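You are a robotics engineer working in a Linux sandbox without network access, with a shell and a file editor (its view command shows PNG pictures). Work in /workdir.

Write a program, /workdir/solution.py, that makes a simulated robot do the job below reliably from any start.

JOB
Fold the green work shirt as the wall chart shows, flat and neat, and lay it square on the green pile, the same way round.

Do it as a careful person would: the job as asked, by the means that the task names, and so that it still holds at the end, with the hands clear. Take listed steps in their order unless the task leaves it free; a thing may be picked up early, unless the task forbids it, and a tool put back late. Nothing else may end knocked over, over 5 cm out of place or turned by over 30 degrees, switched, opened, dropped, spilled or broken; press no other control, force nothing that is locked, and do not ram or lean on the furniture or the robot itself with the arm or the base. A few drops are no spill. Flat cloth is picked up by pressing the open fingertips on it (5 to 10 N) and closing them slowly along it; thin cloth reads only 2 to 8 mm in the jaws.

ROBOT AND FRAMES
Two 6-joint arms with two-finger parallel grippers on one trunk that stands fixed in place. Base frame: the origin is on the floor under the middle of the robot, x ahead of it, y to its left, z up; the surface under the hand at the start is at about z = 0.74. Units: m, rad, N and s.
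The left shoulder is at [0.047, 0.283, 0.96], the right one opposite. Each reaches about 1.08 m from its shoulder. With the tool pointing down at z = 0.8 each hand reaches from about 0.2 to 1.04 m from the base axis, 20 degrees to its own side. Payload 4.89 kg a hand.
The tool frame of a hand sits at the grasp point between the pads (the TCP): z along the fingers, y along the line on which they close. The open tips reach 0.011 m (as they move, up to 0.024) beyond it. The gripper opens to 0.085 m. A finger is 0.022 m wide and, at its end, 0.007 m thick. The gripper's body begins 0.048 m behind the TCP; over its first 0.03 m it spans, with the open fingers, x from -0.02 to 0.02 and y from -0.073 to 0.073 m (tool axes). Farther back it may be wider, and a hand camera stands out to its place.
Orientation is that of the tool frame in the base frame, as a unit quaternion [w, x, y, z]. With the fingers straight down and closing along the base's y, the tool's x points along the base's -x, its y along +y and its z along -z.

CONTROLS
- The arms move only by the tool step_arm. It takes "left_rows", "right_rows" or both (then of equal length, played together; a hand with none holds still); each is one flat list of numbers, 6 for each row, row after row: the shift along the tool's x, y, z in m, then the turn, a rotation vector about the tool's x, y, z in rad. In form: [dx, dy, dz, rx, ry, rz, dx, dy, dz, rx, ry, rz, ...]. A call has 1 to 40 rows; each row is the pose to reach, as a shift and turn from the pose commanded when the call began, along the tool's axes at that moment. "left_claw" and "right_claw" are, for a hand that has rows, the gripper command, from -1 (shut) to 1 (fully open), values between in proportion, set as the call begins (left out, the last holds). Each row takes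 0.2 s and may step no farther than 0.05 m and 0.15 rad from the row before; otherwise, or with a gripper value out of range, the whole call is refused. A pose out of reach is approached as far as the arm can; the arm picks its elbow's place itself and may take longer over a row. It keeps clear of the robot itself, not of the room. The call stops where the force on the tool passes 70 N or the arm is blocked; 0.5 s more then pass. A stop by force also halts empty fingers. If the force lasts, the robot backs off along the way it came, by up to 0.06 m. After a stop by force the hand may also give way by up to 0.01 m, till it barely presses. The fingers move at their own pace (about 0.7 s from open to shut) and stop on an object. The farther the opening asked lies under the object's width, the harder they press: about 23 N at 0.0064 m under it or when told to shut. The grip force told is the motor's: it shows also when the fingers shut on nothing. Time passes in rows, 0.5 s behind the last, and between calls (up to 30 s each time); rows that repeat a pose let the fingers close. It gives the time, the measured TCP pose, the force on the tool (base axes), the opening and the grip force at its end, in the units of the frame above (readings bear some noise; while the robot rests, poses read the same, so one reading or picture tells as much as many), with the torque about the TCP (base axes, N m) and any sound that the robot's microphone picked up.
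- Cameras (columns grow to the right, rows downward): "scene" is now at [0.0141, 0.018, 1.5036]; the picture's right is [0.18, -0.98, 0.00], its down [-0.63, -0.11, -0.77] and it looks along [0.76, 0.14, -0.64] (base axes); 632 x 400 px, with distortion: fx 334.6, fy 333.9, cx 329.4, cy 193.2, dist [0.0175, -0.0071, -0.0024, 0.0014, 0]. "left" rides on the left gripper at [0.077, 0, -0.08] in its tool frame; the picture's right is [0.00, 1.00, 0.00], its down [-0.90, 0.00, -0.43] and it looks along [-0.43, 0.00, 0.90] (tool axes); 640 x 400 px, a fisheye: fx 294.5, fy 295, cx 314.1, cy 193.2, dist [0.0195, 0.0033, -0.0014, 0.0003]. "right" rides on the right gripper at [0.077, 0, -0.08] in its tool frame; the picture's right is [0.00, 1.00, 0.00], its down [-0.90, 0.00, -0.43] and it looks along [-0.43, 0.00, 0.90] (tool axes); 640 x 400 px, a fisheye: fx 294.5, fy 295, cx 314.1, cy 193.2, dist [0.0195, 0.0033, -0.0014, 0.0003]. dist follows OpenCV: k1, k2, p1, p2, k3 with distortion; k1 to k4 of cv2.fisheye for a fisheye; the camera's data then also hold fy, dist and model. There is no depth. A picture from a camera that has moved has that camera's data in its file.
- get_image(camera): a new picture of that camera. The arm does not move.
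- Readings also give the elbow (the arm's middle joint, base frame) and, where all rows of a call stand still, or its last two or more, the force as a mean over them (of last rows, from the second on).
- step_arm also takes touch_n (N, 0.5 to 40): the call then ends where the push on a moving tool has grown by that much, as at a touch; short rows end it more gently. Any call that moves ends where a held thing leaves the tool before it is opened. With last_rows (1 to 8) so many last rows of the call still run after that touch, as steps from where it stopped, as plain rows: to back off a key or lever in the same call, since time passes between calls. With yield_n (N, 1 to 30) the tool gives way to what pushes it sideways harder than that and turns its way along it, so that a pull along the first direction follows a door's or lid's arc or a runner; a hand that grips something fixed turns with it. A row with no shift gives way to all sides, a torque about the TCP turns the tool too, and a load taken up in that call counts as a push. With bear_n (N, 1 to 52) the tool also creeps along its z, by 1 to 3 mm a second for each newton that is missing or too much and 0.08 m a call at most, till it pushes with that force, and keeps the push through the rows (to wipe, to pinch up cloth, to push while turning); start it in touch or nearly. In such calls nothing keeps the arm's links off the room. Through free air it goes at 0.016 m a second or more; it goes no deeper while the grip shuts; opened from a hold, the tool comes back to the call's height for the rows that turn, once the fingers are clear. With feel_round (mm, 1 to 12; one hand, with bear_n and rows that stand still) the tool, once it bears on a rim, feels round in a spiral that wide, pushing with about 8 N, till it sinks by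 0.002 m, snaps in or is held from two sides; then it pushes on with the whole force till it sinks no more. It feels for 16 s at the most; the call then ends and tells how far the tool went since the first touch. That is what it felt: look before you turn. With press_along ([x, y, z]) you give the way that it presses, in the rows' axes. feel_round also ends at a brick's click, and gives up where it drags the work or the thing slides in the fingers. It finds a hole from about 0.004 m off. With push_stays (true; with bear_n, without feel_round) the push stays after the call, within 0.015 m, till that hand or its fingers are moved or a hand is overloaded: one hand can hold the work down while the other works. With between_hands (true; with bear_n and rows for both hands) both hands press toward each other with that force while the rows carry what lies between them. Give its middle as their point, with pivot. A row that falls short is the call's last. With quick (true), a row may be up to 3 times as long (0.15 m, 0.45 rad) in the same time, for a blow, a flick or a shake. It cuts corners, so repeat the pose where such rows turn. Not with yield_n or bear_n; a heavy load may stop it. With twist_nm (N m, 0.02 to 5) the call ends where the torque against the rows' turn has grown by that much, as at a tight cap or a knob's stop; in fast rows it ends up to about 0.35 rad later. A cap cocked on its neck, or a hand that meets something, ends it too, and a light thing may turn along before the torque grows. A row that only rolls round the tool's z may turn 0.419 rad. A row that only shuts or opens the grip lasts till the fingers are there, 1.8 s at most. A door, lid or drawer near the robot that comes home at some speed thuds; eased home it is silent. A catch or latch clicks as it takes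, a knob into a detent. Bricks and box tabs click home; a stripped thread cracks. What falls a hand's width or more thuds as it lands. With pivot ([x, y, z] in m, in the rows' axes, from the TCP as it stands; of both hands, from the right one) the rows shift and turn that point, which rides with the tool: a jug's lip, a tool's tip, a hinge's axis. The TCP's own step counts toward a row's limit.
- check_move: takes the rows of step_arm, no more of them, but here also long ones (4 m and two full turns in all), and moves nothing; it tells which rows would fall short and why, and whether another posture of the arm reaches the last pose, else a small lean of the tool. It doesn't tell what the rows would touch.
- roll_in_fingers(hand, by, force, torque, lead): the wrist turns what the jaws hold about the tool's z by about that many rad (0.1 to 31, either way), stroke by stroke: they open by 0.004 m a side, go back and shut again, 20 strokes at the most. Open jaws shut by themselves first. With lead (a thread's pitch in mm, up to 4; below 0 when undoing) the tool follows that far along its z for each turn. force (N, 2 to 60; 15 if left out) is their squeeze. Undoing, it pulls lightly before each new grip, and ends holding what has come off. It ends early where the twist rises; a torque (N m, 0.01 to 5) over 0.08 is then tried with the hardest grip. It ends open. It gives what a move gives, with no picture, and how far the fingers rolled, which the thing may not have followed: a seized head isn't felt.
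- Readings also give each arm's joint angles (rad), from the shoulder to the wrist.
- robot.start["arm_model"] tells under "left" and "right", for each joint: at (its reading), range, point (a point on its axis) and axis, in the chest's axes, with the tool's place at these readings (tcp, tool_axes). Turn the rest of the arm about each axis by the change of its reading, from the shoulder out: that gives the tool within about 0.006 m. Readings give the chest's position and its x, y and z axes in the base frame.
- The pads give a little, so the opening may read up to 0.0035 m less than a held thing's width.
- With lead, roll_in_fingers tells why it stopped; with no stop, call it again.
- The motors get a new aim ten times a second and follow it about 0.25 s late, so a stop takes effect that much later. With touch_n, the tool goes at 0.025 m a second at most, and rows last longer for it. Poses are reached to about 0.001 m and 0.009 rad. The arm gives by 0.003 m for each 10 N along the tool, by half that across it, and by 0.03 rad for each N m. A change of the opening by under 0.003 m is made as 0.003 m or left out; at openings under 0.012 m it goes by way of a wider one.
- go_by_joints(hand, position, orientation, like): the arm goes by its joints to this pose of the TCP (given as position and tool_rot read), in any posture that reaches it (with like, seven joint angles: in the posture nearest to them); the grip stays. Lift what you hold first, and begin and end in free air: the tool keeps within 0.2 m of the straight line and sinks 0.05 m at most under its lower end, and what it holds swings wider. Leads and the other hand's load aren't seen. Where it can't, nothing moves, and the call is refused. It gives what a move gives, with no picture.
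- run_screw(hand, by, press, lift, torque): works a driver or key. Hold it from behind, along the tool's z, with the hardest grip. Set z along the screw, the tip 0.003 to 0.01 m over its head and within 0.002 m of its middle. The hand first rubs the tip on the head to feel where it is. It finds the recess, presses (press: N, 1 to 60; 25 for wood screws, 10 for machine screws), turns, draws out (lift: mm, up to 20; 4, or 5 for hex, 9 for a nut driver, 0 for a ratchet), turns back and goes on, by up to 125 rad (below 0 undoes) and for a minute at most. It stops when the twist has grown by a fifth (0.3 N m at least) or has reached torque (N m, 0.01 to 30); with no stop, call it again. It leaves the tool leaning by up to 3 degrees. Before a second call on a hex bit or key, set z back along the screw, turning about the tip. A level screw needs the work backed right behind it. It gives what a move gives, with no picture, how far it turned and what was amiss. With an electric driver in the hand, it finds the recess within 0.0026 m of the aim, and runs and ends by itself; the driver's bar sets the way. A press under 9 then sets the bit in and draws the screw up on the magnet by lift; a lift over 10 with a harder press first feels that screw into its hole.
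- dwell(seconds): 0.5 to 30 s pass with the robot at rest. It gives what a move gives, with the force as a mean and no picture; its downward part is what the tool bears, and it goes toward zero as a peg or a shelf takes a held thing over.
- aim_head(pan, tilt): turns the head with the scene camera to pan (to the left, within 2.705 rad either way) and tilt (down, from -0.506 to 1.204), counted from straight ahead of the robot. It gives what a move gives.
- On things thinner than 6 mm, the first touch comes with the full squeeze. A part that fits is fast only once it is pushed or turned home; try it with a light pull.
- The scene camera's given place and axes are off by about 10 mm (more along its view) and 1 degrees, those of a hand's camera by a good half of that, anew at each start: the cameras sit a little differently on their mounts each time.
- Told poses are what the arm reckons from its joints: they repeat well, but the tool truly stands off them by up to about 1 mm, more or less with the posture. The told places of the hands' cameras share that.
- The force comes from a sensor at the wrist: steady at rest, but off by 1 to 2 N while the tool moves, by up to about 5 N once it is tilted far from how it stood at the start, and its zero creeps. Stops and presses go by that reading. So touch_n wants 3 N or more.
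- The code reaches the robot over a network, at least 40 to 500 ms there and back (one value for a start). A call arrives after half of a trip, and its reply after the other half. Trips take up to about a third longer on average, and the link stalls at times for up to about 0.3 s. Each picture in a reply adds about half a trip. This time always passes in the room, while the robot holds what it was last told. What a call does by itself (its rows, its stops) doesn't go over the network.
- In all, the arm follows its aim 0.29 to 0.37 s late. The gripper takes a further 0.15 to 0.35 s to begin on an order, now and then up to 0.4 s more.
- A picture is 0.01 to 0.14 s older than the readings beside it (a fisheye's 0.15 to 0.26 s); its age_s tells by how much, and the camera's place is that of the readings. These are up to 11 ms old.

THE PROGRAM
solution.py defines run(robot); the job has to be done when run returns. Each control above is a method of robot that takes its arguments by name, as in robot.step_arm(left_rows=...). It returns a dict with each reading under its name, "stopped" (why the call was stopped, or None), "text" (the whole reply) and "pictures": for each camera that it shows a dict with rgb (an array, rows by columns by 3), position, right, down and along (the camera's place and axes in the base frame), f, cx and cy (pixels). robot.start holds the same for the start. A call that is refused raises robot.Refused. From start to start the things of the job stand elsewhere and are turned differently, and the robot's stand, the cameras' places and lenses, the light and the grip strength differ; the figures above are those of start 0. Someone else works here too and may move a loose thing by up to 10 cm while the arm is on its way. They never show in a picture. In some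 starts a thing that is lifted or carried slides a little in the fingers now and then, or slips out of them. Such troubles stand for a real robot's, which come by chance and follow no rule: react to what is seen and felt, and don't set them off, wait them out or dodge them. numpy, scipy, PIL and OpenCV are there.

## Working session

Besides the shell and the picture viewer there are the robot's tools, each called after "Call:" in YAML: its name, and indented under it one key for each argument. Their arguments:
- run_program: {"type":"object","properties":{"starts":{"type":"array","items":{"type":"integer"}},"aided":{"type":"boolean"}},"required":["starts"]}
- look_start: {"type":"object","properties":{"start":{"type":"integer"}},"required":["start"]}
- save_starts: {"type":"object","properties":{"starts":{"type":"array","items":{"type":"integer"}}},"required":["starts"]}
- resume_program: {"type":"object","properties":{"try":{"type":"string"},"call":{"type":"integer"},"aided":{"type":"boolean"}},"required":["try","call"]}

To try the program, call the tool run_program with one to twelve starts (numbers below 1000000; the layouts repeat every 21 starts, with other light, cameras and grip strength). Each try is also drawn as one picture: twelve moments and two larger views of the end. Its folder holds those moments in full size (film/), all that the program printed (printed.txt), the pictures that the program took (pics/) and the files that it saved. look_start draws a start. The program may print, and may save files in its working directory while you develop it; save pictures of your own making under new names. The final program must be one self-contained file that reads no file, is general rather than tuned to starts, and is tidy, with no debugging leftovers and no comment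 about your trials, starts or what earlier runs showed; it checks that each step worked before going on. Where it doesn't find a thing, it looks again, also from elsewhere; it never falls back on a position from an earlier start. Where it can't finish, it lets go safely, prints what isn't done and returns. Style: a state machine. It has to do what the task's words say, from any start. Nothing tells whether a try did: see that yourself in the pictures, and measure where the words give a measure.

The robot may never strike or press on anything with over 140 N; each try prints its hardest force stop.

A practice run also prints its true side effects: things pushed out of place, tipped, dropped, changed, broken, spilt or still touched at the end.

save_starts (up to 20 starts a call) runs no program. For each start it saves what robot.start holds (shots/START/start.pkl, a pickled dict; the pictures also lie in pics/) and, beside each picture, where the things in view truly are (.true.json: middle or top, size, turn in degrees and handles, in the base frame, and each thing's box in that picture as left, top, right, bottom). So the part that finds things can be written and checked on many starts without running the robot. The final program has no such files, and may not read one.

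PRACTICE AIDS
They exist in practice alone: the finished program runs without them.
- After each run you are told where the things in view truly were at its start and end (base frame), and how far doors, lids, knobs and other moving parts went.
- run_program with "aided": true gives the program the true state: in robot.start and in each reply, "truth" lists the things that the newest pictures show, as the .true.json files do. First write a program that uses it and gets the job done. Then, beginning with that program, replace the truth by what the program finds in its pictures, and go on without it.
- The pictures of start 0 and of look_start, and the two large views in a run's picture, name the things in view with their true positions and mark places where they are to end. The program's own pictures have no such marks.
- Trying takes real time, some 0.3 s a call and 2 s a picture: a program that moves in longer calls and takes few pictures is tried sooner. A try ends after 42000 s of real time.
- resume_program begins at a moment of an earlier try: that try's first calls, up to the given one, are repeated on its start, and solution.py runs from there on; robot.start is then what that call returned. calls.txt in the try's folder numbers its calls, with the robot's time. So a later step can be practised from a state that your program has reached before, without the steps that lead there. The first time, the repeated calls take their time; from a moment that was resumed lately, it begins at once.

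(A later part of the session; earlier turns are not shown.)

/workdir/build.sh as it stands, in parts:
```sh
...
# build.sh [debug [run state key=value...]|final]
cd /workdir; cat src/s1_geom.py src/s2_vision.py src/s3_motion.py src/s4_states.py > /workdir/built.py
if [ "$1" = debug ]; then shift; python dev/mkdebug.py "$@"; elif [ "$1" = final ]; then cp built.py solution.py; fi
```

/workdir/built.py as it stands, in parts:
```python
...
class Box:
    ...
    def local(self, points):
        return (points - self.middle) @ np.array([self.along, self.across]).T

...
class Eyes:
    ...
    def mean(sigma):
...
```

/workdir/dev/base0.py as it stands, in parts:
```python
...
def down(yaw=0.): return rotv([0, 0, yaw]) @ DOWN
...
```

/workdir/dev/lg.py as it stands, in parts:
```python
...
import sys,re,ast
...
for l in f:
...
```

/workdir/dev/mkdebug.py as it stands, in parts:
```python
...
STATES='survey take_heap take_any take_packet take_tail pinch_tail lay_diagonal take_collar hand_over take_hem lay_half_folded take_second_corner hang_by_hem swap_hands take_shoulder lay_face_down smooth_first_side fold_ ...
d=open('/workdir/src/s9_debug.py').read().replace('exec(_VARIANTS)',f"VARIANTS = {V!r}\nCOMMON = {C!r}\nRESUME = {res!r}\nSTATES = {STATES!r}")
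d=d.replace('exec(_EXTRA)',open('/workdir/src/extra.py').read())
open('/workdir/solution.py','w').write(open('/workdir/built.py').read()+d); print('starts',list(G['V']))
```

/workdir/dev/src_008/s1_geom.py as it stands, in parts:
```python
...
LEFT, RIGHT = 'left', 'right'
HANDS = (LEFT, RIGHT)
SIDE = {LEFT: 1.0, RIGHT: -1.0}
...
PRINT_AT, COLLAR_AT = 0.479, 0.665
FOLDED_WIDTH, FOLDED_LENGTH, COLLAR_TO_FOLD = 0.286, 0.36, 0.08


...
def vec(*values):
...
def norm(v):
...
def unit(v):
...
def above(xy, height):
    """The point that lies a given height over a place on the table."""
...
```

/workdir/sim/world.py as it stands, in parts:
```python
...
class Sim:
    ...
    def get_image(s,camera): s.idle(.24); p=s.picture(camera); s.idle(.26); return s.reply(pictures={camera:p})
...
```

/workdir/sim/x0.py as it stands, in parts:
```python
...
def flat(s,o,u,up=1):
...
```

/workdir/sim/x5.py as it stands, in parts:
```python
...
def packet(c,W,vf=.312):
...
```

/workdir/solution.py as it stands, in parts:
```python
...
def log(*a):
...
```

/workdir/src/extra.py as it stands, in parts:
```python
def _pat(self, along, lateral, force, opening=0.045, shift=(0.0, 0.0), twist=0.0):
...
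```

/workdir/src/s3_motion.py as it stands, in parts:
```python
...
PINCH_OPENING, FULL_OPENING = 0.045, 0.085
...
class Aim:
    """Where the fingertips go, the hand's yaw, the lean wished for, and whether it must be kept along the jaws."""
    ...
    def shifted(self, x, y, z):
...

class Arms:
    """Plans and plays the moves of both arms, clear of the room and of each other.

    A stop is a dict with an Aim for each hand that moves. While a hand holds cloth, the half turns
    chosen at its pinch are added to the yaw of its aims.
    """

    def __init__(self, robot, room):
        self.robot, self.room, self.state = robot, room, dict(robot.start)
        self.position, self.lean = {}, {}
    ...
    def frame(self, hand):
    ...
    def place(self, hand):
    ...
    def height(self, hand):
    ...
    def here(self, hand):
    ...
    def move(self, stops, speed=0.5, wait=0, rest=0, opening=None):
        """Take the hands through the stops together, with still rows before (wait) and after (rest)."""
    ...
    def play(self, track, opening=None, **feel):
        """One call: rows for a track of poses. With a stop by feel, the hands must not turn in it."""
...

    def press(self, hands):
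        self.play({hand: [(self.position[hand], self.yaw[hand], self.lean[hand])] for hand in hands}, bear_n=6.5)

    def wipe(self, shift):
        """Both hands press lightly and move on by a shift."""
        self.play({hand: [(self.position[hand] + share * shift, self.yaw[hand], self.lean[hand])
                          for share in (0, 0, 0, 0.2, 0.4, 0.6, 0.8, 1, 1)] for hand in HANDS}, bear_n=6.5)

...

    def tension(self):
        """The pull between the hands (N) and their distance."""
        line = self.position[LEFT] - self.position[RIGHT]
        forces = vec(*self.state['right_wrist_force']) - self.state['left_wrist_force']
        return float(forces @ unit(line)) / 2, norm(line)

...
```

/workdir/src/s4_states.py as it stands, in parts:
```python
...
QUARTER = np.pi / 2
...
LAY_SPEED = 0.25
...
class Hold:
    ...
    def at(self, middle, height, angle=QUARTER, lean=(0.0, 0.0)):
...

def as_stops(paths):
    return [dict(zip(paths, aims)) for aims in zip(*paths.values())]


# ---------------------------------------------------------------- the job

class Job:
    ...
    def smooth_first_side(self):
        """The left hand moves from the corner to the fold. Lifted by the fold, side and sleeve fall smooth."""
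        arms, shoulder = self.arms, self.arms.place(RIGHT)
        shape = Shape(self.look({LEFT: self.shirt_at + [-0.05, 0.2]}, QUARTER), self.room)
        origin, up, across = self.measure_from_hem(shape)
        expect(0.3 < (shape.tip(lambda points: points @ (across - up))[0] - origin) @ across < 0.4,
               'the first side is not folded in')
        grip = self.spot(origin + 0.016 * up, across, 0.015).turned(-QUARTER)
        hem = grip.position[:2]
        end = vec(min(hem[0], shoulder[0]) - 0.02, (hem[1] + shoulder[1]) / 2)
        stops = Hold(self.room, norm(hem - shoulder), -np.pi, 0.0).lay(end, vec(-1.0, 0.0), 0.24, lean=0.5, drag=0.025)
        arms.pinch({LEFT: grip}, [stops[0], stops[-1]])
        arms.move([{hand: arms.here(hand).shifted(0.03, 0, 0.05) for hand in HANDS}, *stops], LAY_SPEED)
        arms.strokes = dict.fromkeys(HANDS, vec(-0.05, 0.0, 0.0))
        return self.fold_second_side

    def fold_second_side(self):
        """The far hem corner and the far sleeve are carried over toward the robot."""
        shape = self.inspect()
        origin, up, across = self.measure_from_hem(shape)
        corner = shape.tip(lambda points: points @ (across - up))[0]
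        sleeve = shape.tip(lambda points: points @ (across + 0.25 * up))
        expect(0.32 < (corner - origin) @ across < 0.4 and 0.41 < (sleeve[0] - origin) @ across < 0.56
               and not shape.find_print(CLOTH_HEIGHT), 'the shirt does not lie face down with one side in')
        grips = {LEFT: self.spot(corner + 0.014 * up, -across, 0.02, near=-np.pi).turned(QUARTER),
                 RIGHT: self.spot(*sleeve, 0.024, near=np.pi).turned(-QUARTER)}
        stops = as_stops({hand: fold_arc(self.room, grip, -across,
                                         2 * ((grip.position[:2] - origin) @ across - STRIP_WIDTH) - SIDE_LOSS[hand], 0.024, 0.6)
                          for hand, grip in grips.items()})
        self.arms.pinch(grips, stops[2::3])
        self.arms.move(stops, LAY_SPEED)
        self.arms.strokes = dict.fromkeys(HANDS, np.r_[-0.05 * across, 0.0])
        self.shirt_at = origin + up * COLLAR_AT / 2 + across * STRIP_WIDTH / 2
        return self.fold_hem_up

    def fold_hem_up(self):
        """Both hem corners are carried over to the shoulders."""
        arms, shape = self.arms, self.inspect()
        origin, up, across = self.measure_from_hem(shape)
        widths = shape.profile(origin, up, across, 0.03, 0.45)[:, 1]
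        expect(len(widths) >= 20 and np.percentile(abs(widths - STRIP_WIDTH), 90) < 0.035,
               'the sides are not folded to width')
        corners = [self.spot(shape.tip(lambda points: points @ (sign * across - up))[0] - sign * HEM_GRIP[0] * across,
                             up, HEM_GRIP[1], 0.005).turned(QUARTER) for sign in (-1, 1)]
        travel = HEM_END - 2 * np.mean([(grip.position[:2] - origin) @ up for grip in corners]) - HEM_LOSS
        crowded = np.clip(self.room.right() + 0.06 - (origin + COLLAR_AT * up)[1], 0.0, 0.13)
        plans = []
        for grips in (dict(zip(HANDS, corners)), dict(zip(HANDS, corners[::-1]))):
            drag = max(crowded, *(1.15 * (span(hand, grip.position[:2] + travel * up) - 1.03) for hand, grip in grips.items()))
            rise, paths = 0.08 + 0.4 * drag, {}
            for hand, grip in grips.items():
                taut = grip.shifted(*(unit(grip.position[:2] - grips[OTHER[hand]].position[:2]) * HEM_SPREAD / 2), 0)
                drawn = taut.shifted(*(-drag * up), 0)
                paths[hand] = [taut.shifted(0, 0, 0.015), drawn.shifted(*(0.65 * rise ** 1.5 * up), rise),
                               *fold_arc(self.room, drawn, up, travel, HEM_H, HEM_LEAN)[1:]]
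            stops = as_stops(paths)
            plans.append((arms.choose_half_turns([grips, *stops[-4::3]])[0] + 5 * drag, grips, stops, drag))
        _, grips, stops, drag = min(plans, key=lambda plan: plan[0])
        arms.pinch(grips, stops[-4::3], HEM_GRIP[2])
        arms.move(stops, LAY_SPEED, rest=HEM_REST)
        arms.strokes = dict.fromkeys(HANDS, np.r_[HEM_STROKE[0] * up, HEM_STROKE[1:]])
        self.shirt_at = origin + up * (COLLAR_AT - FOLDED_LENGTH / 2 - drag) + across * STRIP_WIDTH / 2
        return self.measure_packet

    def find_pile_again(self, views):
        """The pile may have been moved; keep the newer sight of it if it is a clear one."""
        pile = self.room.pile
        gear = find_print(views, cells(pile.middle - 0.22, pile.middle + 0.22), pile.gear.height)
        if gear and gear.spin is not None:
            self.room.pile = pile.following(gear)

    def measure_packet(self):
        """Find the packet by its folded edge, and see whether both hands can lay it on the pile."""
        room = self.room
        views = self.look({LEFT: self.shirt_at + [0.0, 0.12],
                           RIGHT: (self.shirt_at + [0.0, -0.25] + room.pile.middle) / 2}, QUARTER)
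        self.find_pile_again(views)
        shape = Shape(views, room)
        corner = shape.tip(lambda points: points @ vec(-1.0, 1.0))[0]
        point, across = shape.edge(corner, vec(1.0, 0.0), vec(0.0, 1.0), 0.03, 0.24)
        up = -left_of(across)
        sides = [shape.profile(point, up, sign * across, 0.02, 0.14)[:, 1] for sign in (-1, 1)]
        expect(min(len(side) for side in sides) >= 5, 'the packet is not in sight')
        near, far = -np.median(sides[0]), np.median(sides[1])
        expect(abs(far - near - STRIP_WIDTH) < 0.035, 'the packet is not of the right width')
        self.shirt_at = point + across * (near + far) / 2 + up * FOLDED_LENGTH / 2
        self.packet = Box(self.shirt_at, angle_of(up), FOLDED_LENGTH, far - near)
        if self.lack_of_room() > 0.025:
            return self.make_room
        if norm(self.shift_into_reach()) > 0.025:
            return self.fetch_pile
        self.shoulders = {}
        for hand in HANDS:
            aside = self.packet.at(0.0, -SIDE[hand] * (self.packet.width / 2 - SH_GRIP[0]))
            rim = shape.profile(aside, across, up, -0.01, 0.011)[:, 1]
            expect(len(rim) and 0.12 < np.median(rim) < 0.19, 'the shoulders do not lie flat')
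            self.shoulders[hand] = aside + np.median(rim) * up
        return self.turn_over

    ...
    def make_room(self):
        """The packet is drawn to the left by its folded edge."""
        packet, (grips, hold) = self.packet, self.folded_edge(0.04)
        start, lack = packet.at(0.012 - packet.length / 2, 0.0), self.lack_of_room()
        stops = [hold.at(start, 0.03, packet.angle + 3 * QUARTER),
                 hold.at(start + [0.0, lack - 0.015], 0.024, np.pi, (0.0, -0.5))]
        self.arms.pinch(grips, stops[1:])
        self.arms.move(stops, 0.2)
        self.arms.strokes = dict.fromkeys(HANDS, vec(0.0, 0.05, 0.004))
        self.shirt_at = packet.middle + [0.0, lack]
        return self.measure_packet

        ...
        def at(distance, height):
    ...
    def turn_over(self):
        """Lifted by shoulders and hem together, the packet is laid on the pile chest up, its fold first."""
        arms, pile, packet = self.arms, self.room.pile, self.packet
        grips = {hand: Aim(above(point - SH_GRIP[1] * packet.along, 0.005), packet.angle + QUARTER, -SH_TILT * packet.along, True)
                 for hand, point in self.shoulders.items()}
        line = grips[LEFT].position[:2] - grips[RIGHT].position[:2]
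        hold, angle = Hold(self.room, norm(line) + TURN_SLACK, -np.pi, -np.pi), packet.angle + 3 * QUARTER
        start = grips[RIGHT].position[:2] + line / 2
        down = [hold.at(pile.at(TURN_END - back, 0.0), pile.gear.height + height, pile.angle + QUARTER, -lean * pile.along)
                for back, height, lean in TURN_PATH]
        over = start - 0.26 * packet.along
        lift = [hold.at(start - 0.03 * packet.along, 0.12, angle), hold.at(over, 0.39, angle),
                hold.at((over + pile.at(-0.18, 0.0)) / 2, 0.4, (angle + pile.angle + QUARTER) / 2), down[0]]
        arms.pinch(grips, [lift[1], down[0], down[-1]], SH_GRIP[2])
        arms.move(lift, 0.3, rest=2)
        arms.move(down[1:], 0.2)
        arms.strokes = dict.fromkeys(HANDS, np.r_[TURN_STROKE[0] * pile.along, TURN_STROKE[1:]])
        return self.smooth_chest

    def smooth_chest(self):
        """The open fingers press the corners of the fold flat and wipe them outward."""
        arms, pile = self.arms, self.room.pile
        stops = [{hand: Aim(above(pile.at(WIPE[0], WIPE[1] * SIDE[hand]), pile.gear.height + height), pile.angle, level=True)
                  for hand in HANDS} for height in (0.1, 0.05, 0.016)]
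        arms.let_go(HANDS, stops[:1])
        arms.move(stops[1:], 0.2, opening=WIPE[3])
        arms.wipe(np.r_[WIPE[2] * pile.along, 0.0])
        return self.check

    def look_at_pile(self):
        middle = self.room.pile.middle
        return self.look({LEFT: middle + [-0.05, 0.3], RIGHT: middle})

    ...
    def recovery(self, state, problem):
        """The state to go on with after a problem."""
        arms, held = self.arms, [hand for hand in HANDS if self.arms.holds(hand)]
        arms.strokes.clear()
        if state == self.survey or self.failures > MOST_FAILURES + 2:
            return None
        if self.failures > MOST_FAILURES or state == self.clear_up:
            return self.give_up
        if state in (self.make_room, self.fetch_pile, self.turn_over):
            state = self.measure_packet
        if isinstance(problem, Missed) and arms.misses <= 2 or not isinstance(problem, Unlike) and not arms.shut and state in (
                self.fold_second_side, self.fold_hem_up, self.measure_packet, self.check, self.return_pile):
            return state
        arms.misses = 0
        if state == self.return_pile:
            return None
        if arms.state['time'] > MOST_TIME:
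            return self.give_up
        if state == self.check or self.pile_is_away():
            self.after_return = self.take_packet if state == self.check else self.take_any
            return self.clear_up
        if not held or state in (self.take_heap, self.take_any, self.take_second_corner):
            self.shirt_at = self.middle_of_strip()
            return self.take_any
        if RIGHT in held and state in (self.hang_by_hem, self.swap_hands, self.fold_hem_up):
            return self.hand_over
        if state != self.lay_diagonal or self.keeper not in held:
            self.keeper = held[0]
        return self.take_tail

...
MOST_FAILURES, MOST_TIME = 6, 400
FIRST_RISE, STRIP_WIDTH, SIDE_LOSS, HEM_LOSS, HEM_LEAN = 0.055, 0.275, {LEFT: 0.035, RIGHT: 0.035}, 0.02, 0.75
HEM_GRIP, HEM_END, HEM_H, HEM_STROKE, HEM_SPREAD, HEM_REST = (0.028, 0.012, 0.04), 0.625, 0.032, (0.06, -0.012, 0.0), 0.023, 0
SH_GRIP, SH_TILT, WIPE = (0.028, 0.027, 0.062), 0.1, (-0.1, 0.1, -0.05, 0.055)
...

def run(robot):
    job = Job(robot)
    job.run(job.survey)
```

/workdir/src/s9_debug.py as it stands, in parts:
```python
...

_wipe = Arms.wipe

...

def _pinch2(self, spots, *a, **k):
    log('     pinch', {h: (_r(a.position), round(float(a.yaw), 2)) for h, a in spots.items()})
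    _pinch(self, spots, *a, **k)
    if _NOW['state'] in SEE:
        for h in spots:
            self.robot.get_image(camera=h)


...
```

View /workdir/pics/a.png

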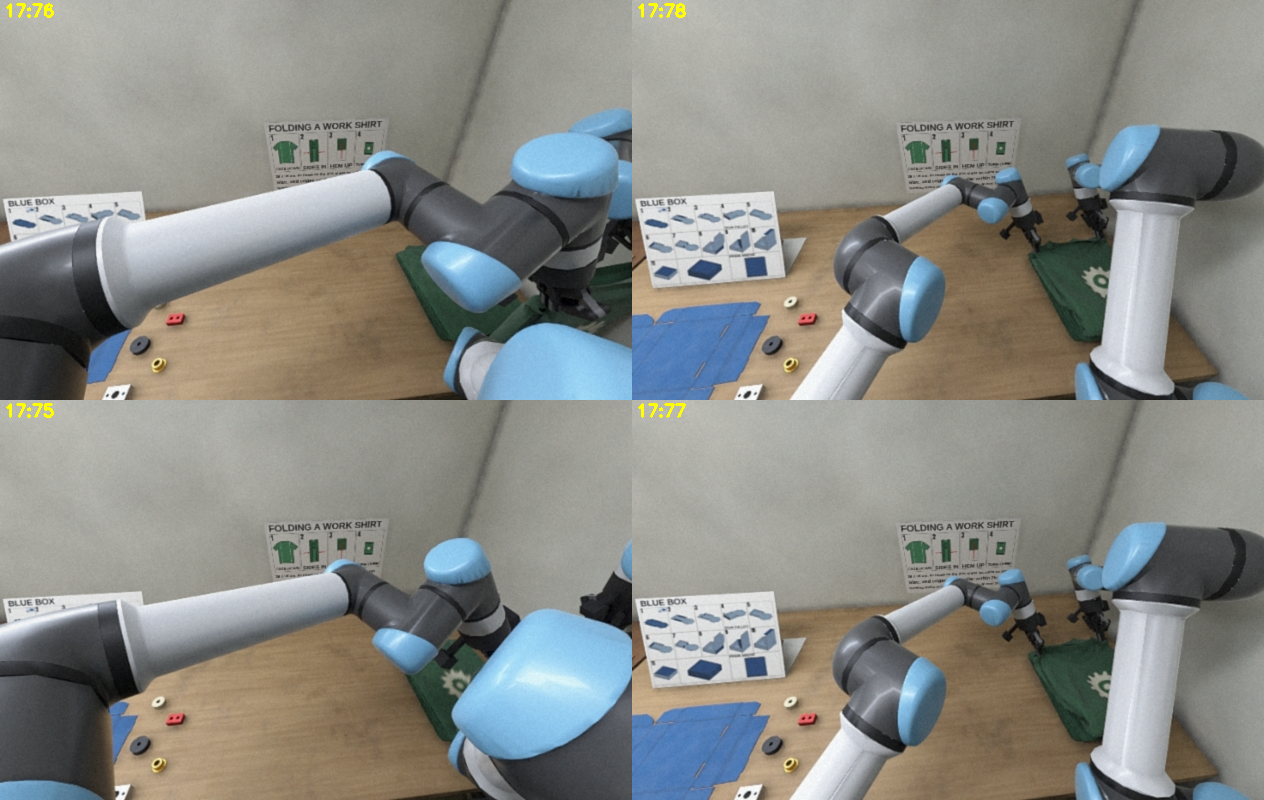

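```bash
cd /workdir/dev && cat > c3.py <<'E'
import sys,re,numpy as np,glob
def arr(o): return np.array(o[1])
for run in sys.argv[1:]:
  for d in sorted(glob.glob(f'/workdir/runs/{run}*')):
    S=[eval(l) for l in open(d+'/states.txt')]
    for n,name,job,room in S:
        if name!='turn_over': continue
        j=job[2]; p=j['packet'][2]; mid,al,ac=arr(p['middle']),arr(p['along']),arr(p['across'])
        fold=mid-al*p['length']/2
        T=None;k=0
        for l in open(d+'/log.txt'):
            m=re.match(r'#(\d+)',l)
            if m:k=int(m[1])
            if k>n: break
            if l.strip().startswith("T {'name': 'green work"): T=eval(l.strip()[2:])
        sh={h:round(float((arr(v)-fold)@al),3) for h,v in j['shoulders'].items()}
        own=np.array(T['own_corners'])[:,:2]; cor=np.array(T['corners'])[:,:2]
        print(d.split('/')[-1],'w',round(p['width'],3),'P',sh,'hem',((own[:2]-fold)@al).round(3),'lat',((own[:2]-mid)@ac).round(3),'cor',np.sort((cor-fold)@al).round(3),'neck',round(float((np.array(T['neck'][:2])-fold)@al),3))
E
python c3.py 010 011 012 013 014 015 016
```

```text
010_start17 w 0.292 P {'left': 0.352, 'right': 0.356} hem [0.318 0.309] lat [-0.101  0.085] cor [0.01  0.015 0.335 0.341] neck 0.352
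011_start17 w 0.303 P {'left': 0.357, 'right': 0.364} hem [0.307 0.304] lat [-0.087  0.088] cor [0.011 0.012 0.348 0.354] neck 0.364
012_start17 w 0.296 P {'left': 0.337, 'right': 0.345} hem [0.324 0.319] lat [-0.092  0.116] cor [0.01  0.012 0.315 0.336] neck 0.343
013_start17 w 0.294 P {'left': 0.337, 'right': 0.342} hem [0.321 0.316] lat [-0.078  0.098] cor [0.018 0.024 0.322 0.335] neck 0.341
014_start17 w 0.299 P {'left': 0.332, 'right': 0.337} hem [0.333 0.322] lat [-0.092  0.087] cor [0.015 0.019 0.326 0.333] neck 0.34
015_start17 w 0.289 P {'left': 0.354, 'right': 0.357} hem [0.321 0.299] lat [-0.086  0.111] cor [0.011 0.018 0.341 0.346] neck 0.356
016_start17 w 0.301 P {'left': 0.352, 'right': 0.351} hem [0.327 0.314] lat [-0.085  0.093] cor [0.006 0.021 0.338 0.34 ] neck 0.352
```

```bash
cd /workdir && cp -r src dev/src_016 && python - <<'E'
s=open('src/s3_motion.py').read()
a=s.index("    def wipe(self, shift):"); b=s.index("    def tension(self):")
s=s[:a]+'''    def pat(self, stops):
        """At each of these stops the open fingertips press the cloth flat."""
        for stop in stops:
            self.move([{hand: self.here(hand).shifted(0, 0, 0.035) for hand in stop}] * (self.height(LEFT) < 0.08)
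                      + [{hand: aim.shifted(0, 0, rise) for hand, aim in stop.items()} for rise in (0.04, 0.0)],
                      0.25, opening=PINCH_OPENING)
            self.press(stop, PAT_FORCE)

    def plan_stroke(self, *steps):
        """How both hands smooth the cloth when they let go: each step is a shift and the share of the lean that is left."""
        self.strokes = dict.fromkeys(HANDS, steps)

    def let_go(self, hands, then=()):
        """Open these hands, make the planned stroke or else draw back, lift them and go on to further stops."""
        self.shut.difference_update(hands)
        self.half_turns.update(dict.fromkeys(hands, 0.0))
        stops = as_stops({hand: [Aim(self.position[hand] + shift, self.yaw[hand], self.lean[hand] * share)
                                 for shift, share in self.strokes.pop(hand, [(-0.03 * self.frame(hand)[:, 2], 1.0)])]
                          for hand in hands})
        line = self.place(LEFT) - self.place(RIGHT)
        apart = unit(line) * np.clip(0.16 - norm(line) / 2, 0.0, 0.08)
        self.move([*stops, {hand: aim.shifted(*(SIDE[hand] * apart), 0.09) for hand, aim in stops[-1].items()}, *then],
                  wait=3, rest=2 * bool(then), opening=PINCH_OPENING)

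'''+s[b:]
s=s.replace('''    def press(self, hands):
        self.play({hand: [(self.position[hand], self.yaw[hand], self.lean[hand])] for hand in hands}, bear_n=6.5)''','''    def press(self, hands, force=6.5):
        self.play({hand: [(self.position[hand], self.yaw[hand], self.lean[hand])] for hand in hands}, bear_n=force)''')
s=s.replace('''class Arms:
''','''def as_stops(paths):
    return [dict(zip(paths, aims)) for aims in zip(*paths.values())]


class Arms:
''')
open('src/s3_motion.py','w').write(s)

s=open('src/s4_states.py').read()
s=s.replace('''def as_stops(paths):
    return [dict(zip(paths, aims)) for aims in zip(*paths.values())]


''','')
s=s.replace("arms.strokes = dict.fromkeys(HANDS, vec(-0.05, 0.0, 0.0))","arms.plan_stroke((vec(-0.05, 0.0, 0.0), 1.0))")
s=s.replace("self.arms.strokes = dict.fromkeys(HANDS, np.r_[-0.05 * across, 0.0])","self.arms.plan_stroke((np.r_[-0.05 * across, 0.0], 1.0))")
s=s.replace("arms.strokes = dict.fromkeys(HANDS, np.r_[HEM_STROKE[0] * up, HEM_STROKE[1:]])","arms.plan_stroke((np.r_[0.06 * up, -0.012], 0.0))")
s=s.replace("self.arms.strokes = dict.fromkeys(HANDS, vec(0.0, 0.05, 0.004))","self.arms.plan_stroke((vec(0.0, 0.05, 0.004), 1.0))")
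s=s.replace("arms.strokes = dict.fromkeys(HANDS, np.r_[TURN_STROKE[0] * pile.along, TURN_STROKE[1:]])","arms.plan_stroke(*((np.r_[on * pile.along, -down], lean) for on, down, lean in TURN_STROKE))")
s=s.replace("arms.move(stops, LAY_SPEED, rest=HEM_REST)","arms.move(stops, LAY_SPEED)")
s=s.replace('''        grips = {hand: Aim(above(point - SH_GRIP[1] * packet.along, 0.005), packet.angle + QUARTER, -SH_TILT * packet.along, True)
                 for hand, point in self.shoulders.items()}
''','''        fold_to_shoulders = np.mean([packet.local(point)[0] for point in self.shoulders.values()]) + packet.length / 2
        bite = np.clip(2 * fold_to_shoulders - HEM_TO_SHOULDER + SH_OVERLAP, 0.054, 0.072)
        grips = {hand: Aim(above(point - (bite - SH_FRONT) / 2 * packet.along, 0.005), packet.angle + QUARTER,
                           -0.1 * packet.along, level=True) for hand, point in self.shoulders.items()}
''')
s=s.replace("down[0], down[-1]], SH_GRIP[2])","down[0], down[-1]], bite + SH_FRONT)")
s=s.replace("self.packet.width / 2 - SH_GRIP[0]","self.packet.width / 2 - SH_INSET")
a=s.index("    def smooth_chest(self):"); b=s.index("    def look_at_pile(self):")
s=s[:a]+'''    def smooth_chest(self):
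        """The fold is springy where the sides lie doubled, so it is patted flat there."""
        arms, pile = self.arms, self.room.pile
        stops = [{hand: Aim(above(pile.at(along, aside * SIDE[hand]), pile.gear.height + 0.017), pile.angle, level=True)
                  for hand in HANDS} for along, aside in PATS]
        arms.let_go(HANDS, [{hand: aim.shifted(0, 0, 0.08) for hand, aim in stops[0].items()}])
        arms.pat(stops)
        return self.check

'''+s[b:]
a=s.index("FIRST_RISE, STRIP_WIDTH"); b=s.index("def run(robot):")
s=s[:a]+'''FIRST_RISE, STRIP_WIDTH, SIDE_LOSS, HEM_LOSS, HEM_LEAN = 0.068, 0.265, {LEFT: 0.005, RIGHT: 0.035}, 0.02, 0.75
HEM_GRIP, HEM_END, HEM_H, HEM_SPREAD = (0.028, 0.012, 0.04), 0.627, 0.032, 0.023
SH_INSET, SH_OVERLAP, SH_FRONT, HEM_TO_SHOULDER = 0.028, 0.024, 0.002, 0.664
TURN_PATH = ((0.385, 0.345, 0.0), (0.275, 0.28, 0.0), (0.183, 0.22, 0.1), (0.097, 0.15, 0.3), (0.035, 0.08, 0.55), (0.0, 0.036, 0.7))
TURN_SLACK, TURN_END, TURN_STROKE = 0.005, 0.116, ((0.07, 0.012, 0.0),)
PATS, PAT_FORCE = ((-0.04, 0.1), (-0.08, 0.103), (-0.115, 0.103), (-0.145, 0.1)), 10.0


'''+s[b:]
s=s.replace("self.fold_second_side, self.fold_hem_up, self.measure_packet, self.check, self.return_pile):","self.fold_second_side, self.fold_hem_up, self.measure_packet, self.check, self.return_pile):")
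s=s.replace('''            state = self.measure_packet
        if isinstance(problem, Missed)''','''            state = self.measure_packet
        if state == self.smooth_chest:
            state = self.check
        if isinstance(problem, Missed)''')
open('src/s4_states.py','w').write(s)
s=open('src/s1_geom.py').read().replace("0.286, 0.36, 0.08\n","0.286, 0.36, 0.084\n"); open('src/s1_geom.py','w').write(s)
s=open('src/s9_debug.py').read()
a=s.index("_wipe = Arms.wipe"); b=s.index("def _pinch2")
s=s[:a]+'''_pat = Arms.pat


def _pat2(self, stops):
    self.robot.get_image(camera='scene')
    _pat(self, stops)


Arms.pat = _pat2


'''+s[b:]
open('src/s9_debug.py','w').write(s)
open('src/extra.py','w').write('')
E
./build.sh debug; cat sim/four.sh; sed -n 1,60p sim/go.py
```

```text
starts [18, 5, 17, 19, 0, 9]
#!/bin/bash
# four.sh "a,b" "c,d" args...
a=$1; b=$2; shift; shift
(python go.py $a "$@" > /tmp/o1 2>&1 & python go.py $b "$@" > /tmp/o2 2>&1; wait); cat /tmp/o1 /tmp/o2 | grep -v '^ *[0-9.]* [a-z_]* $\|^room\|0.52[0-9] {\|^Not done' | cut -c1-220
"""go.py starts [key=value ...]: run the sources in my simulator. begin=/until= state names, every= film period, view="""
import sys,time,subprocess,traceback,io,contextlib,copy
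from world import *
STATES='survey take_heap take_any take_packet take_tail pinch_tail lay_diagonal take_collar hand_over take_hem lay_half_folded take_second_corner hang_by_hem swap_hands take_shoulder lay_face_down smooth_first_side fold_second_side fold_hem_up measure_packet make_room fetch_pile turn_over check return_pile clear_up'.split()
TAB=(-.222,.016)
class Until(BaseException): pass
def freeze(o,G):
    if type(o).__name__ in G and isinstance(G[type(o).__name__],type) and type(o).__module__=='builtins' or type(o).__name__ in('Box','Print','Room','Arms','Eyes','View','Job','Hold','Aim'):
        return ('__obj__',type(o).__name__,{k:freeze(v,G) for k,v in o.__dict__.items() if k not in('robot','room','shape') and not callable(v)})
    if type(o) is dict: return {k:freeze(v,G) for k,v in o.items()}
    return o
def thaw(o,G):
    if isinstance(o,tuple) and len(o)==3 and isinstance(o[0],str) and o[0]=='__obj__':
        x=G[o[1]].__new__(G[o[1]]); x.__dict__.update({k:thaw(v,G) for k,v in o[2].items()}); return x
    if type(o) is dict: return {k:thaw(v,G) for k,v in o.items()}
    return o
def folds(s):
    c=s.c; x=c.x[:,:2]; uv=c.uv; out=[]
    a,b=c.at(0,.36),c.at(0,.62); up=unit(x[b]-x[a]); ac=left_of(up)
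    for y in(.03,.2,.36,.5,.6):
        k=np.where(abs(uv[:,1]-y)<.012)[0]; r=x[k]@ac; out.append('%.0f..%.0f(%.0f)'%(uv[k[r.argmin()],0]*1000,uv[k[r.argmax()],0]*1000,np.ptp(r)*1000))
    t=x@up; return ' '.join(out)+' len %.0f top %.0f'%(np.ptp(t)*1000,(c.x[:,2].max()-.74)*1000)
def trial(n,cheat=True,slips=(),seed=None,par={},over={},verbose=True,film=True,mut=.5,begin=None,until=None,every=0,view='top',zoom=1.6,tag='',skip=0,lax=True,debug=False):
    G={}; exec(compile(''.join(open('/workdir/src/'+f).read() for f in('s1_geom.py','s2_vision.py','s3_motion.py','s4_states.py')),'/workdir/built.py','exec'),G); G.update(over)
    if debug:
        os.chdir('/tmp'); G={}; exec(compile(open('/workdir/solution.py').read(),'/workdir/solution.py','exec'),G); lax=False
    if lax:
        def expect(c,m):
            if not c:
                print('       UNLIKE',m)
                if not any(k in m for k in('width','one side in','first side','shoulders do')): raise G['Unlike'](m)
        G['expect']=expect
    out='/tmp/sim%d%s'%(n,tag); os.makedirs(out,exist_ok=True); s=Sim(n,out=out,seed=seed,par=par,mut=mut); J=G['Job']; job=J(s); log=[]
    if begin:
        sd,jd,rd=pickle.load(open(f'{out}/{begin}.pkl','rb')); s.__dict__.update(sd); s.film=[]; s.warn=[]; job.__dict__.update(thaw(jd,G).__dict__); job.room=job.arms.room=thaw(rd,G); job.arms.robot=job.eyes.robot=s
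        s.par.update(par); s.mut=mut; s.boxes()
    s.slips=list(slips); t00=s.t
    def centre(): x=s.c.x[:,:3]; return (x.max(0)+x.min(0))/2
    if every:
        tick=s.tick; nxt=[s.t+skip]
        def tk():
            tick()
            if s.t>=nxt[0] and s.quiet<5:
                nxt[0]=s.t+every
                for v in view.split(','): s.snap(log[-1],v,at=centre(),zoom=zoom)
        s.tick=tk
    def wrapstate(name):
        f=getattr(J,name)
        def g(self,*a):
            if name not in log and name!=begin and name!='survey' and not debug:
                pickle.dump(({k:v for k,v in s.__dict__.items() if not callable(v) and k not in('film','ray','wood','start')},freeze(job,G),freeze(job.room,G)),open(f'{out}/{name}.pkl','wb'))
            if verbose: print('%6.1f %s'%(s.t,name),folds(s) if name in('smooth_first_side','fold_second_side','fold_hem_up','turn_over') else s.score() if name=='check' else '')
            if name==until and log: raise Until
            log.append(name)
            try: return f(self,*a)
            finally:
                if film and not every and name not in('survey','take_heap'): s.snap(name)
        g.__name__=name; setattr(J,name,g)
    for name in STATES:
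        if hasattr(J,name): wrapstate(name)
```

```bash
cd /workdir && python - <<'E'
s=open('src/s3_motion.py').read()
s=s.replace('''            self.move([{hand: self.here(hand).shifted(0, 0, 0.035) for hand in stop}] * (self.height(LEFT) < 0.08)
                      + [{hand: aim.shifted(0, 0, rise) for hand, aim in stop.items()} for rise in (0.04, 0.0)],
                      0.25, opening=PINCH_OPENING)
''','''            self.move(as_stops({hand: [self.here(hand).shifted(0, 0, 0.04), aim.shifted(0, 0, 0.04), aim]
                                for hand, aim in stop.items()}), 0.25, opening=PINCH_OPENING)
''')
open('src/s3_motion.py','w').write(s)
s=open('src/s4_states.py').read()
a=s.index("        arms, pile = self.arms, self.room.pile\n        stops = [{hand: Aim(above(pile.at(along"); b=s.index("        return self.check\n\n    def look_at_pile")
s=s[:a]+'''        pile = self.room.pile
        self.arms.let_go(HANDS)
        self.arms.pat([{hand: Aim(above(pile.at(along, aside * SIDE[hand]), pile.gear.height + 0.017), pile.angle, level=True)
                        for hand in HANDS} for along, aside in PATS])
'''+s[b:]
open('src/s4_states.py','w').write(s)
E
sed -i 's/turn_over check return_pile/turn_over smooth_chest check return_pile/' sim/go.py; sed -n 60,100p sim/go.py; cd sim; time timeout 570 ./four.sh "9,1" "2,14" "over={'MOST_FAILURES':0}" film=0
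```

```text
        if hasattr(J,name): wrapstate(name)
    if begin: J.survey=lambda self:getattr(self,begin)
    ld=J.lay_doubled; J.lay_doubled=lambda self,least:ld(self,least*.9)
    st=G['Arms'].stretch; fresh=[1] if begin and begin not in('take_heap','lay_half_folded') else []
    def stretch(self,most):
        if cheat and log[-1]=='lay_half_folded' and not fresh:
            fresh.append(1); s.cheating=False; c=s.c; a,b=vec(*TAB),vec(0,.50); c.w[:]=1; c.v[:]=0
            pl,pr=[s.pose[h][0]+s.pose[h][1][:,2]*.018 for h in HANDS]; e=unit(b-a); t=(c.uv-a)@e/norm(b-a); r=(c.uv-a)@left_of(e)
            E=pr-pl; N=unit(np.cross([0,0,1],E)); c.x[:,:3]=pl+t[:,None]*E+np.outer(r*.6,N)+np.outer(-.8*abs(r)-.10*np.sin(np.pi*np.clip(t,0,1)),[0,0,1]); c.p[:]=c.x
            for h,uv in((LEFT,a),(RIGHT,b)):
                k=np.where(np.linalg.norm(c.uv-uv,axis=1)<.018)[0]; p,R=s.pose[h]; c.w[k]=0; q=(c.x[k,:3]-p)@R
                s.grip[h]=dict(k=k,fixed=q); s.minw[h]=s.wid[h]=.004
            t0=s.t
            for d,T in((400,.3),(60,.6),(15,1.),(3,.5)): c.damp=d; s.quiet=-200; s.idle(T)
            s.quiet=0; s.t=t0
        if cheat and log[-1]=='hang_by_hem' and all(s.grip.values()):
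            c=s.c; us={h:c.uv[s.grip[h]['k']].mean(0) for h in HANDS}
            if all(abs(u[0])>.19 and u[1]<.05 for u in us.values()):
                a,b=[vec(np.sign(us[h][0])*.232,.006) for h in HANDS]; c.w[:]=1; c.v[:]=0
                pl,pr=[s.pose[h][0]+s.pose[h][1][:,2]*.015 for h in HANDS]; t=(c.uv[:,0]-a[0])/(b[0]-a[0]); E=pr-pl; N=unit(np.cross([0,0,1],E)); sg=s.rg.choice([-1,1])
                c.x[:,:3]=pl+t[:,None]*E+np.outer(-(c.uv[:,1]-.006),[0,0,1])+np.outer(sg*.08*np.sin(np.pi*np.clip(t,-.2,1.2)),N); c.p[:]=c.x
                for h,uv in((LEFT,a),(RIGHT,b)):
                    k=np.array([c.at(*uv)]); p,R=s.pose[h]; c.w[k]=0; s.grip[h]=dict(k=k,fixed=vec(0,0,.015)[None])
                t0=s.t
                for d,T in((400,.3),(60,.6),(15,1.),(3,.5)): c.damp=d; s.quiet=-200; s.idle(T)
                s.quiet=0; s.t=t0
        r=st(self,most)
        if verbose: print('       stretch %.3f'%r,{h:s.c.uv[s.grip[h]['k']].mean(0).round(3) for h in HANDS if s.grip[h]})
        if film and not every and log[-1]!='lay_half_folded': s.snap('stretch','front')
        return r
    G['Arms'].stretch=stretch
    if cheat and not fresh:
        close=s.close; done=set(); s.cheating=True
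        def cl(h):
            if log[-1]=='take_heap' and h not in done and not fresh:
                done.add(h); c=s.c; p,R=s.pose[h]; k=np.argsort(np.linalg.norm(c.x[:,:3]-p,axis=1))[:3] if h==RIGHT else np.array([c.at(*TAB)])
                s.grip[h]=dict(k=k,fixed=(c.x[k,:3]-p)@R*.3+[0,0,.012]); c.w[k]=0; s.minw[h]=.004
            else: close(h)
        s.close=cl
    t=time.time()
    try:
take_heap: the cloth is out of reach
9 return_pile BAD up=0 size 187x341 fill 0.74 edges(n,f,r,l) [-107.   52. -500.  457.] yaw 75.2 collar 585 bump 75 t=14 rub 0.0 home [0. 0.] wall 2 []
       stretch 0.517 {'left': array([-0.226,  0.024]), 'right': array([0.   , 0.499])}
       stretch 0.456 {'left': array([-0.238,  0.   ]), 'right': array([0.238, 0.   ])}
       stretch 0.597 {'left': array([-0.238,  0.   ]), 'right': array([-0.16 ,  0.602])}
  80.1 smooth_first_side -166..238(400) -166..238(403) -166..238(383) -142..360(500) -142..238(361) len 643 top 49
       UNLIKE the first side is not folded in
  92.7 fold_second_side -166..238(380) -142..238(378) -142..238(380) -142..360(499) -142..238(364) len 619 top 58
 107.6 fold_hem_up -166..95(260) -166..119(252) -142..119(260) -142..119(261) -142..119(253) len 618 top 47
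       UNLIKE the shoulders do not lie flat
       UNLIKE the shoulders do not lie flat
 173.0 turn_over -190..238(232) -166..119(267) -166..119(261) -142..119(260) -142..119(256) len 299 top 66
 206.9 check BAD up=1 size 222x279 fill 0.85 edges(n,f,r,l) [-129.   -7.   11.   12.] yaw -9.5 collar -33 bump 72 t=207 rub 0.0 home [-0.222  0.275]
       UNLIKE the shirt does not lie square on the pile
check: the shirt does not lie square on the pile
       UNLIKE the side of the pile is out of reach
return_pile: the side of the pile is out of reach
       UNLIKE the side of the pile is out of reach
return_pile: the side of the pile is out of reach
1 return_pile BAD up=1 size 223x282 fill 0.84 edges(n,f,r,l) [-129.   -7.   13.   12.] yaw -9.7 collar -34 bump 71 t=248 rub 0.0 home [-0.005  0.007] wall 29 ['right HITS part @139.3', 'finger lands on pile @232.4']
       stretch 0.517 {'left': array([-0.226,  0.024]), 'right': array([0.   , 0.499])}
       stretch 0.458 {'left': array([-0.238,  0.   ]), 'right': array([0.238, 0.   ])}
       stretch 0.595 {'left': array([-0.238,  0.   ]), 'right': array([-0.154,  0.594])}
  74.6 smooth_first_side -190..238(364) -190..238(362) -166..238(357) -166..360(480) -142..238(353) len 653 top 50
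  87.2 fold_second_side -190..238(407) -166..238(404) -166..238(393) -142..360(497) -142..238(357) len 658 top 51
       UNLIKE the shirt does not lie face down with one side in
 102.4 fold_hem_up -190..48(237) -190..71(257) -166..95(257) -142..119(235) -119..119(213) len 660 top 47
make_room: the right hand did not catch the cloth
2 return_pile BAD up=0 size 271x313 fill 0.90 edges(n,f,r,l) [ -51.  -20. -417.  454.] yaw -109.0 collar 293 bump 81 t=134 rub 0.0 home [0. 0.] wall 22 []
       stretch 0.517 {'left': array([-0.226,  0.024]), 'right': array([0.   , 0.499])}
       stretch 0.456 {'left': array([-0.238,  0.   ]), 'right': array([0.238, 0.   ])}
       stretch 0.597 {'left': array([-0.238,  0.   ]), 'right': array([-0.154,  0.594])}
  74.2 smooth_first_side -166..238(345) -166..238(367) -142..238(358) -142..360(490) -142..238(346) len 622 top 86
  88.3 fold_second_side -166..238(351) -166..238(376) -119..238(356) -142..360(494) -142..238(359) len 595 top 81
 103.5 fold_hem_up -166..71(231) -166..119(251) -142..119(252) -142..143(270) -142..143(278) len 599 top 53
       UNLIKE the packet is not of the right width
       UNLIKE the packet is not of the right width
       UNLIKE the shoulders do not lie flat
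       UNLIKE the shoulders do not lie flat
 136.1 turn_over -166..119(210) -166..119(259) -142..166(267) -142..166(307) -142..166(303) len 284 top 70
 171.8 check BAD up=1 size 279x284 fill 0.84 edges(n,f,r,l) [-142.   74.   -8.   19.] yaw 10.9 collar 20 bump 53 t=172 rub 0.0 home [0. 0.]
       UNLIKE the shirt does not lie square on the pile
check: the shirt does not lie square on the pile
14 return_pile BAD up=1 size 279x284 fill 0.84 edges(n,f,r,l) [-142.   74.   -8.   19.] yaw 10.9 collar 20 bump 53 t=179 rub 0.0 home [0. 0.] wall 28 ['ARMS COLLIDE @147.7']
real	0m51.690s
user	1m22.352s
sys	0m1.200s
```

```bash
cd /workdir/sim; sed -n 100,130p go.py; grep -n "warn" world.py | cut -c1-260; python go.py 1 "over={'MOST_FAILURES':0}" film=0 | grep -v stretch | cut -c1-200 & python go.py 14 "over={'MOST_FAILURES':0}" film=0 > /tmp/o2; wait;  cut -c1-200 /tmp/o2 | tail -14; cd ../dev; python lg.py 008_start9 | cut -c1-200 | grep -v "^#" | head -30
```

```text
    try:
        if debug: G['Job']=lambda r:(job.__init__(r),job)[1]; G['run'](s)
        else: job.run(job.survey)
    except Until: pass
    except Exception: traceback.print_exc()
    r=job.room
    if verbose and not begin: print('room',np.round([r.front-s.xf,r.back-s.xf-.8,r.wall-s.yw,r.left-s.yp,r.tall-s.yp],3),'pile',r.pile and (r.pile.middle-s.pile[0]).round(3),r.pile and round(r.pile.angle-s.pile[1],3))
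    s.idle(1); print(n,log[-1],s.score() if not until else folds(s),'wall %.0f'%(time.time()-t),s.warn,flush=True); s.snap('end',at=centre(),zoom=2 if not until else zoom); s.snap('end','iso',at=centre(),zoom=2 if not until else zoom)
    pickle.dump(s.film,open(out+'/film.pkl','wb'))
    sheet(s.film[-20:],'/workdir/pics/s%d.png'%n,4 if len(s.film)<=16 else 5); return s,job,G
if __name__=='__main__':
    subprocess.run('/workdir/build.sh')
    def val(x):
        try: return eval(x,{})
        except Exception: return x
    kw={a.split('=')[0]:val(a.split('=',1)[1]) for a in sys.argv[2:]}
    for n in eval('['+sys.argv[1]+']'): trial(n,**kw)
46:        seed=n if seed is None else seed; s.rg=rg=np.random.RandomState(seed); s.out=out; s.t=0; s.warn=[]; s.film=[]; s.ncall=0; s.slips=[]; s.taut=-1; s.cheating=False
64:        if not any(w.split(' @')[0]==m.split(' @')[0] for w in s.warn[-6:]): s.warn.append('%s @%.1f'%(m,s.t))
   0.0 survey 
   8.2 take_heap 
  23.1 lay_half_folded 
  32.9 take_second_corner 
  43.0 hang_by_hem 
  56.2 take_shoulder 
  66.3 lay_face_down 
  80.1 smooth_first_side -166..238(400) -166..238(403) -166..238(383) -142..360(500) -142..238(361) len 643 top 49
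       UNLIKE the first side is not folded in
  92.7 fold_second_side -166..238(380) -142..238(378) -142..238(380) -142..360(499) -142..238(364) len 619 top 58
 107.6 fold_hem_up -166..95(260) -166..119(252) -142..119(260) -142..119(261) -142..119(253) len 618 top 47
 122.4 measure_packet 
 127.6 make_room 
 137.9 measure_packet 
 143.4 fetch_pile 
 155.0 measure_packet 
 159.7 fetch_pile 
 169.5 measure_packet 
       UNLIKE the shoulders do not lie flat
       UNLIKE the shoulders do not lie flat
 173.0 turn_over -190..238(232) -166..119(267) -166..119(261) -142..119(260) -142..119(256) len 299 top 66
 188.3 smooth_chest 
 206.9 check BAD up=1 size 222x279 fill 0.85 edges(n,f,r,l) [-129.   -7.   11.   12.] yaw -9.5 collar -33 bump 72 t=207 rub 0.0 home [-0.222  0.275]
       UNLIKE the shirt does not lie square on the pile
check: the shirt does not lie square on the pile
 211.2 clear_up 
 213.1 return_pile 
 227.8 return_pile 
 241.3 return_pile 
       UNLIKE the side of the pile is out of reach
return_pile: the side of the pile is out of reach
 243.4 clear_up 
 245.3 return_pile 
       UNLIKE the side of the pile is out of reach
return_pile: the side of the pile is out of reach
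Not done: the shirt does not lie folded on the pile.
Not done: the pile is not back in its place.
room [-0.    -0.01   0.02   0.004  0.179] pile [ 0.076 -0.016] -0.186
1 return_pile BAD up=1 size 223x282 fill 0.84 edges(n,f,r,l) [-129.   -7.   13.   12.] yaw -9.7 collar -34 bump 71 t=248 rub 0.0 home [-0.005  0.007] wall 32 ['right HITS part @139.3', 'finger lands o
 130.8 measure_packet 
       UNLIKE the packet is not of the right width
       UNLIKE the shoulders do not lie flat
       UNLIKE the shoulders do not lie flat
 136.1 turn_over -166..119(210) -166..119(259) -142..166(267) -142..166(307) -142..166(303) len 284 top 70
 152.9 smooth_chest 
 171.8 check BAD up=1 size 279x284 fill 0.84 edges(n,f,r,l) [-142.   74.   -8.   19.] yaw 10.9 collar 20 bump 53 t=172 rub 0.0 home [0. 0.]
       UNLIKE the shirt does not lie square on the pile
check: the shirt does not lie square on the pile
 176.1 clear_up 
 178.0 return_pile 
Not done: the shirt does not lie folded on the pile.
room [-0.    -0.01   0.02   0.006  0.171] pile [-0. -0.] -0.0
14 return_pile BAD up=1 size 279x284 fill 0.84 edges(n,f,r,l) [-142.   74.   -8.   19.] yaw 10.9 collar 20 bump 53 t=179 rub 0.0 home [0. 0.] wall 23 ['ARMS COLLIDE @147.7']

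variant {'TURN_INSET': 0.055}
===== survey 0.0
===== take_heap 5.9
pinch {'left': ([0.686, -0.337, 0.744], -0.01), 'right': ([0.929, -0.282, 0.752], 3.28)}
===== lay_half_folded 17.7
stretch 0.6068
===== take_second_corner 31.2
pinch {'right': ([0.605, -0.283, 0.743], -0.4)}
===== hang_by_hem 45.2
stretch 0.4588 [26s]
hanging 3 0 None
===== take_shoulder 60.5
pinch {'right': ([0.844, -0.147, 0.743], 3.14)}
===== lay_face_down 71.0
stretch 0.6551
===== take_tail 82.6
```

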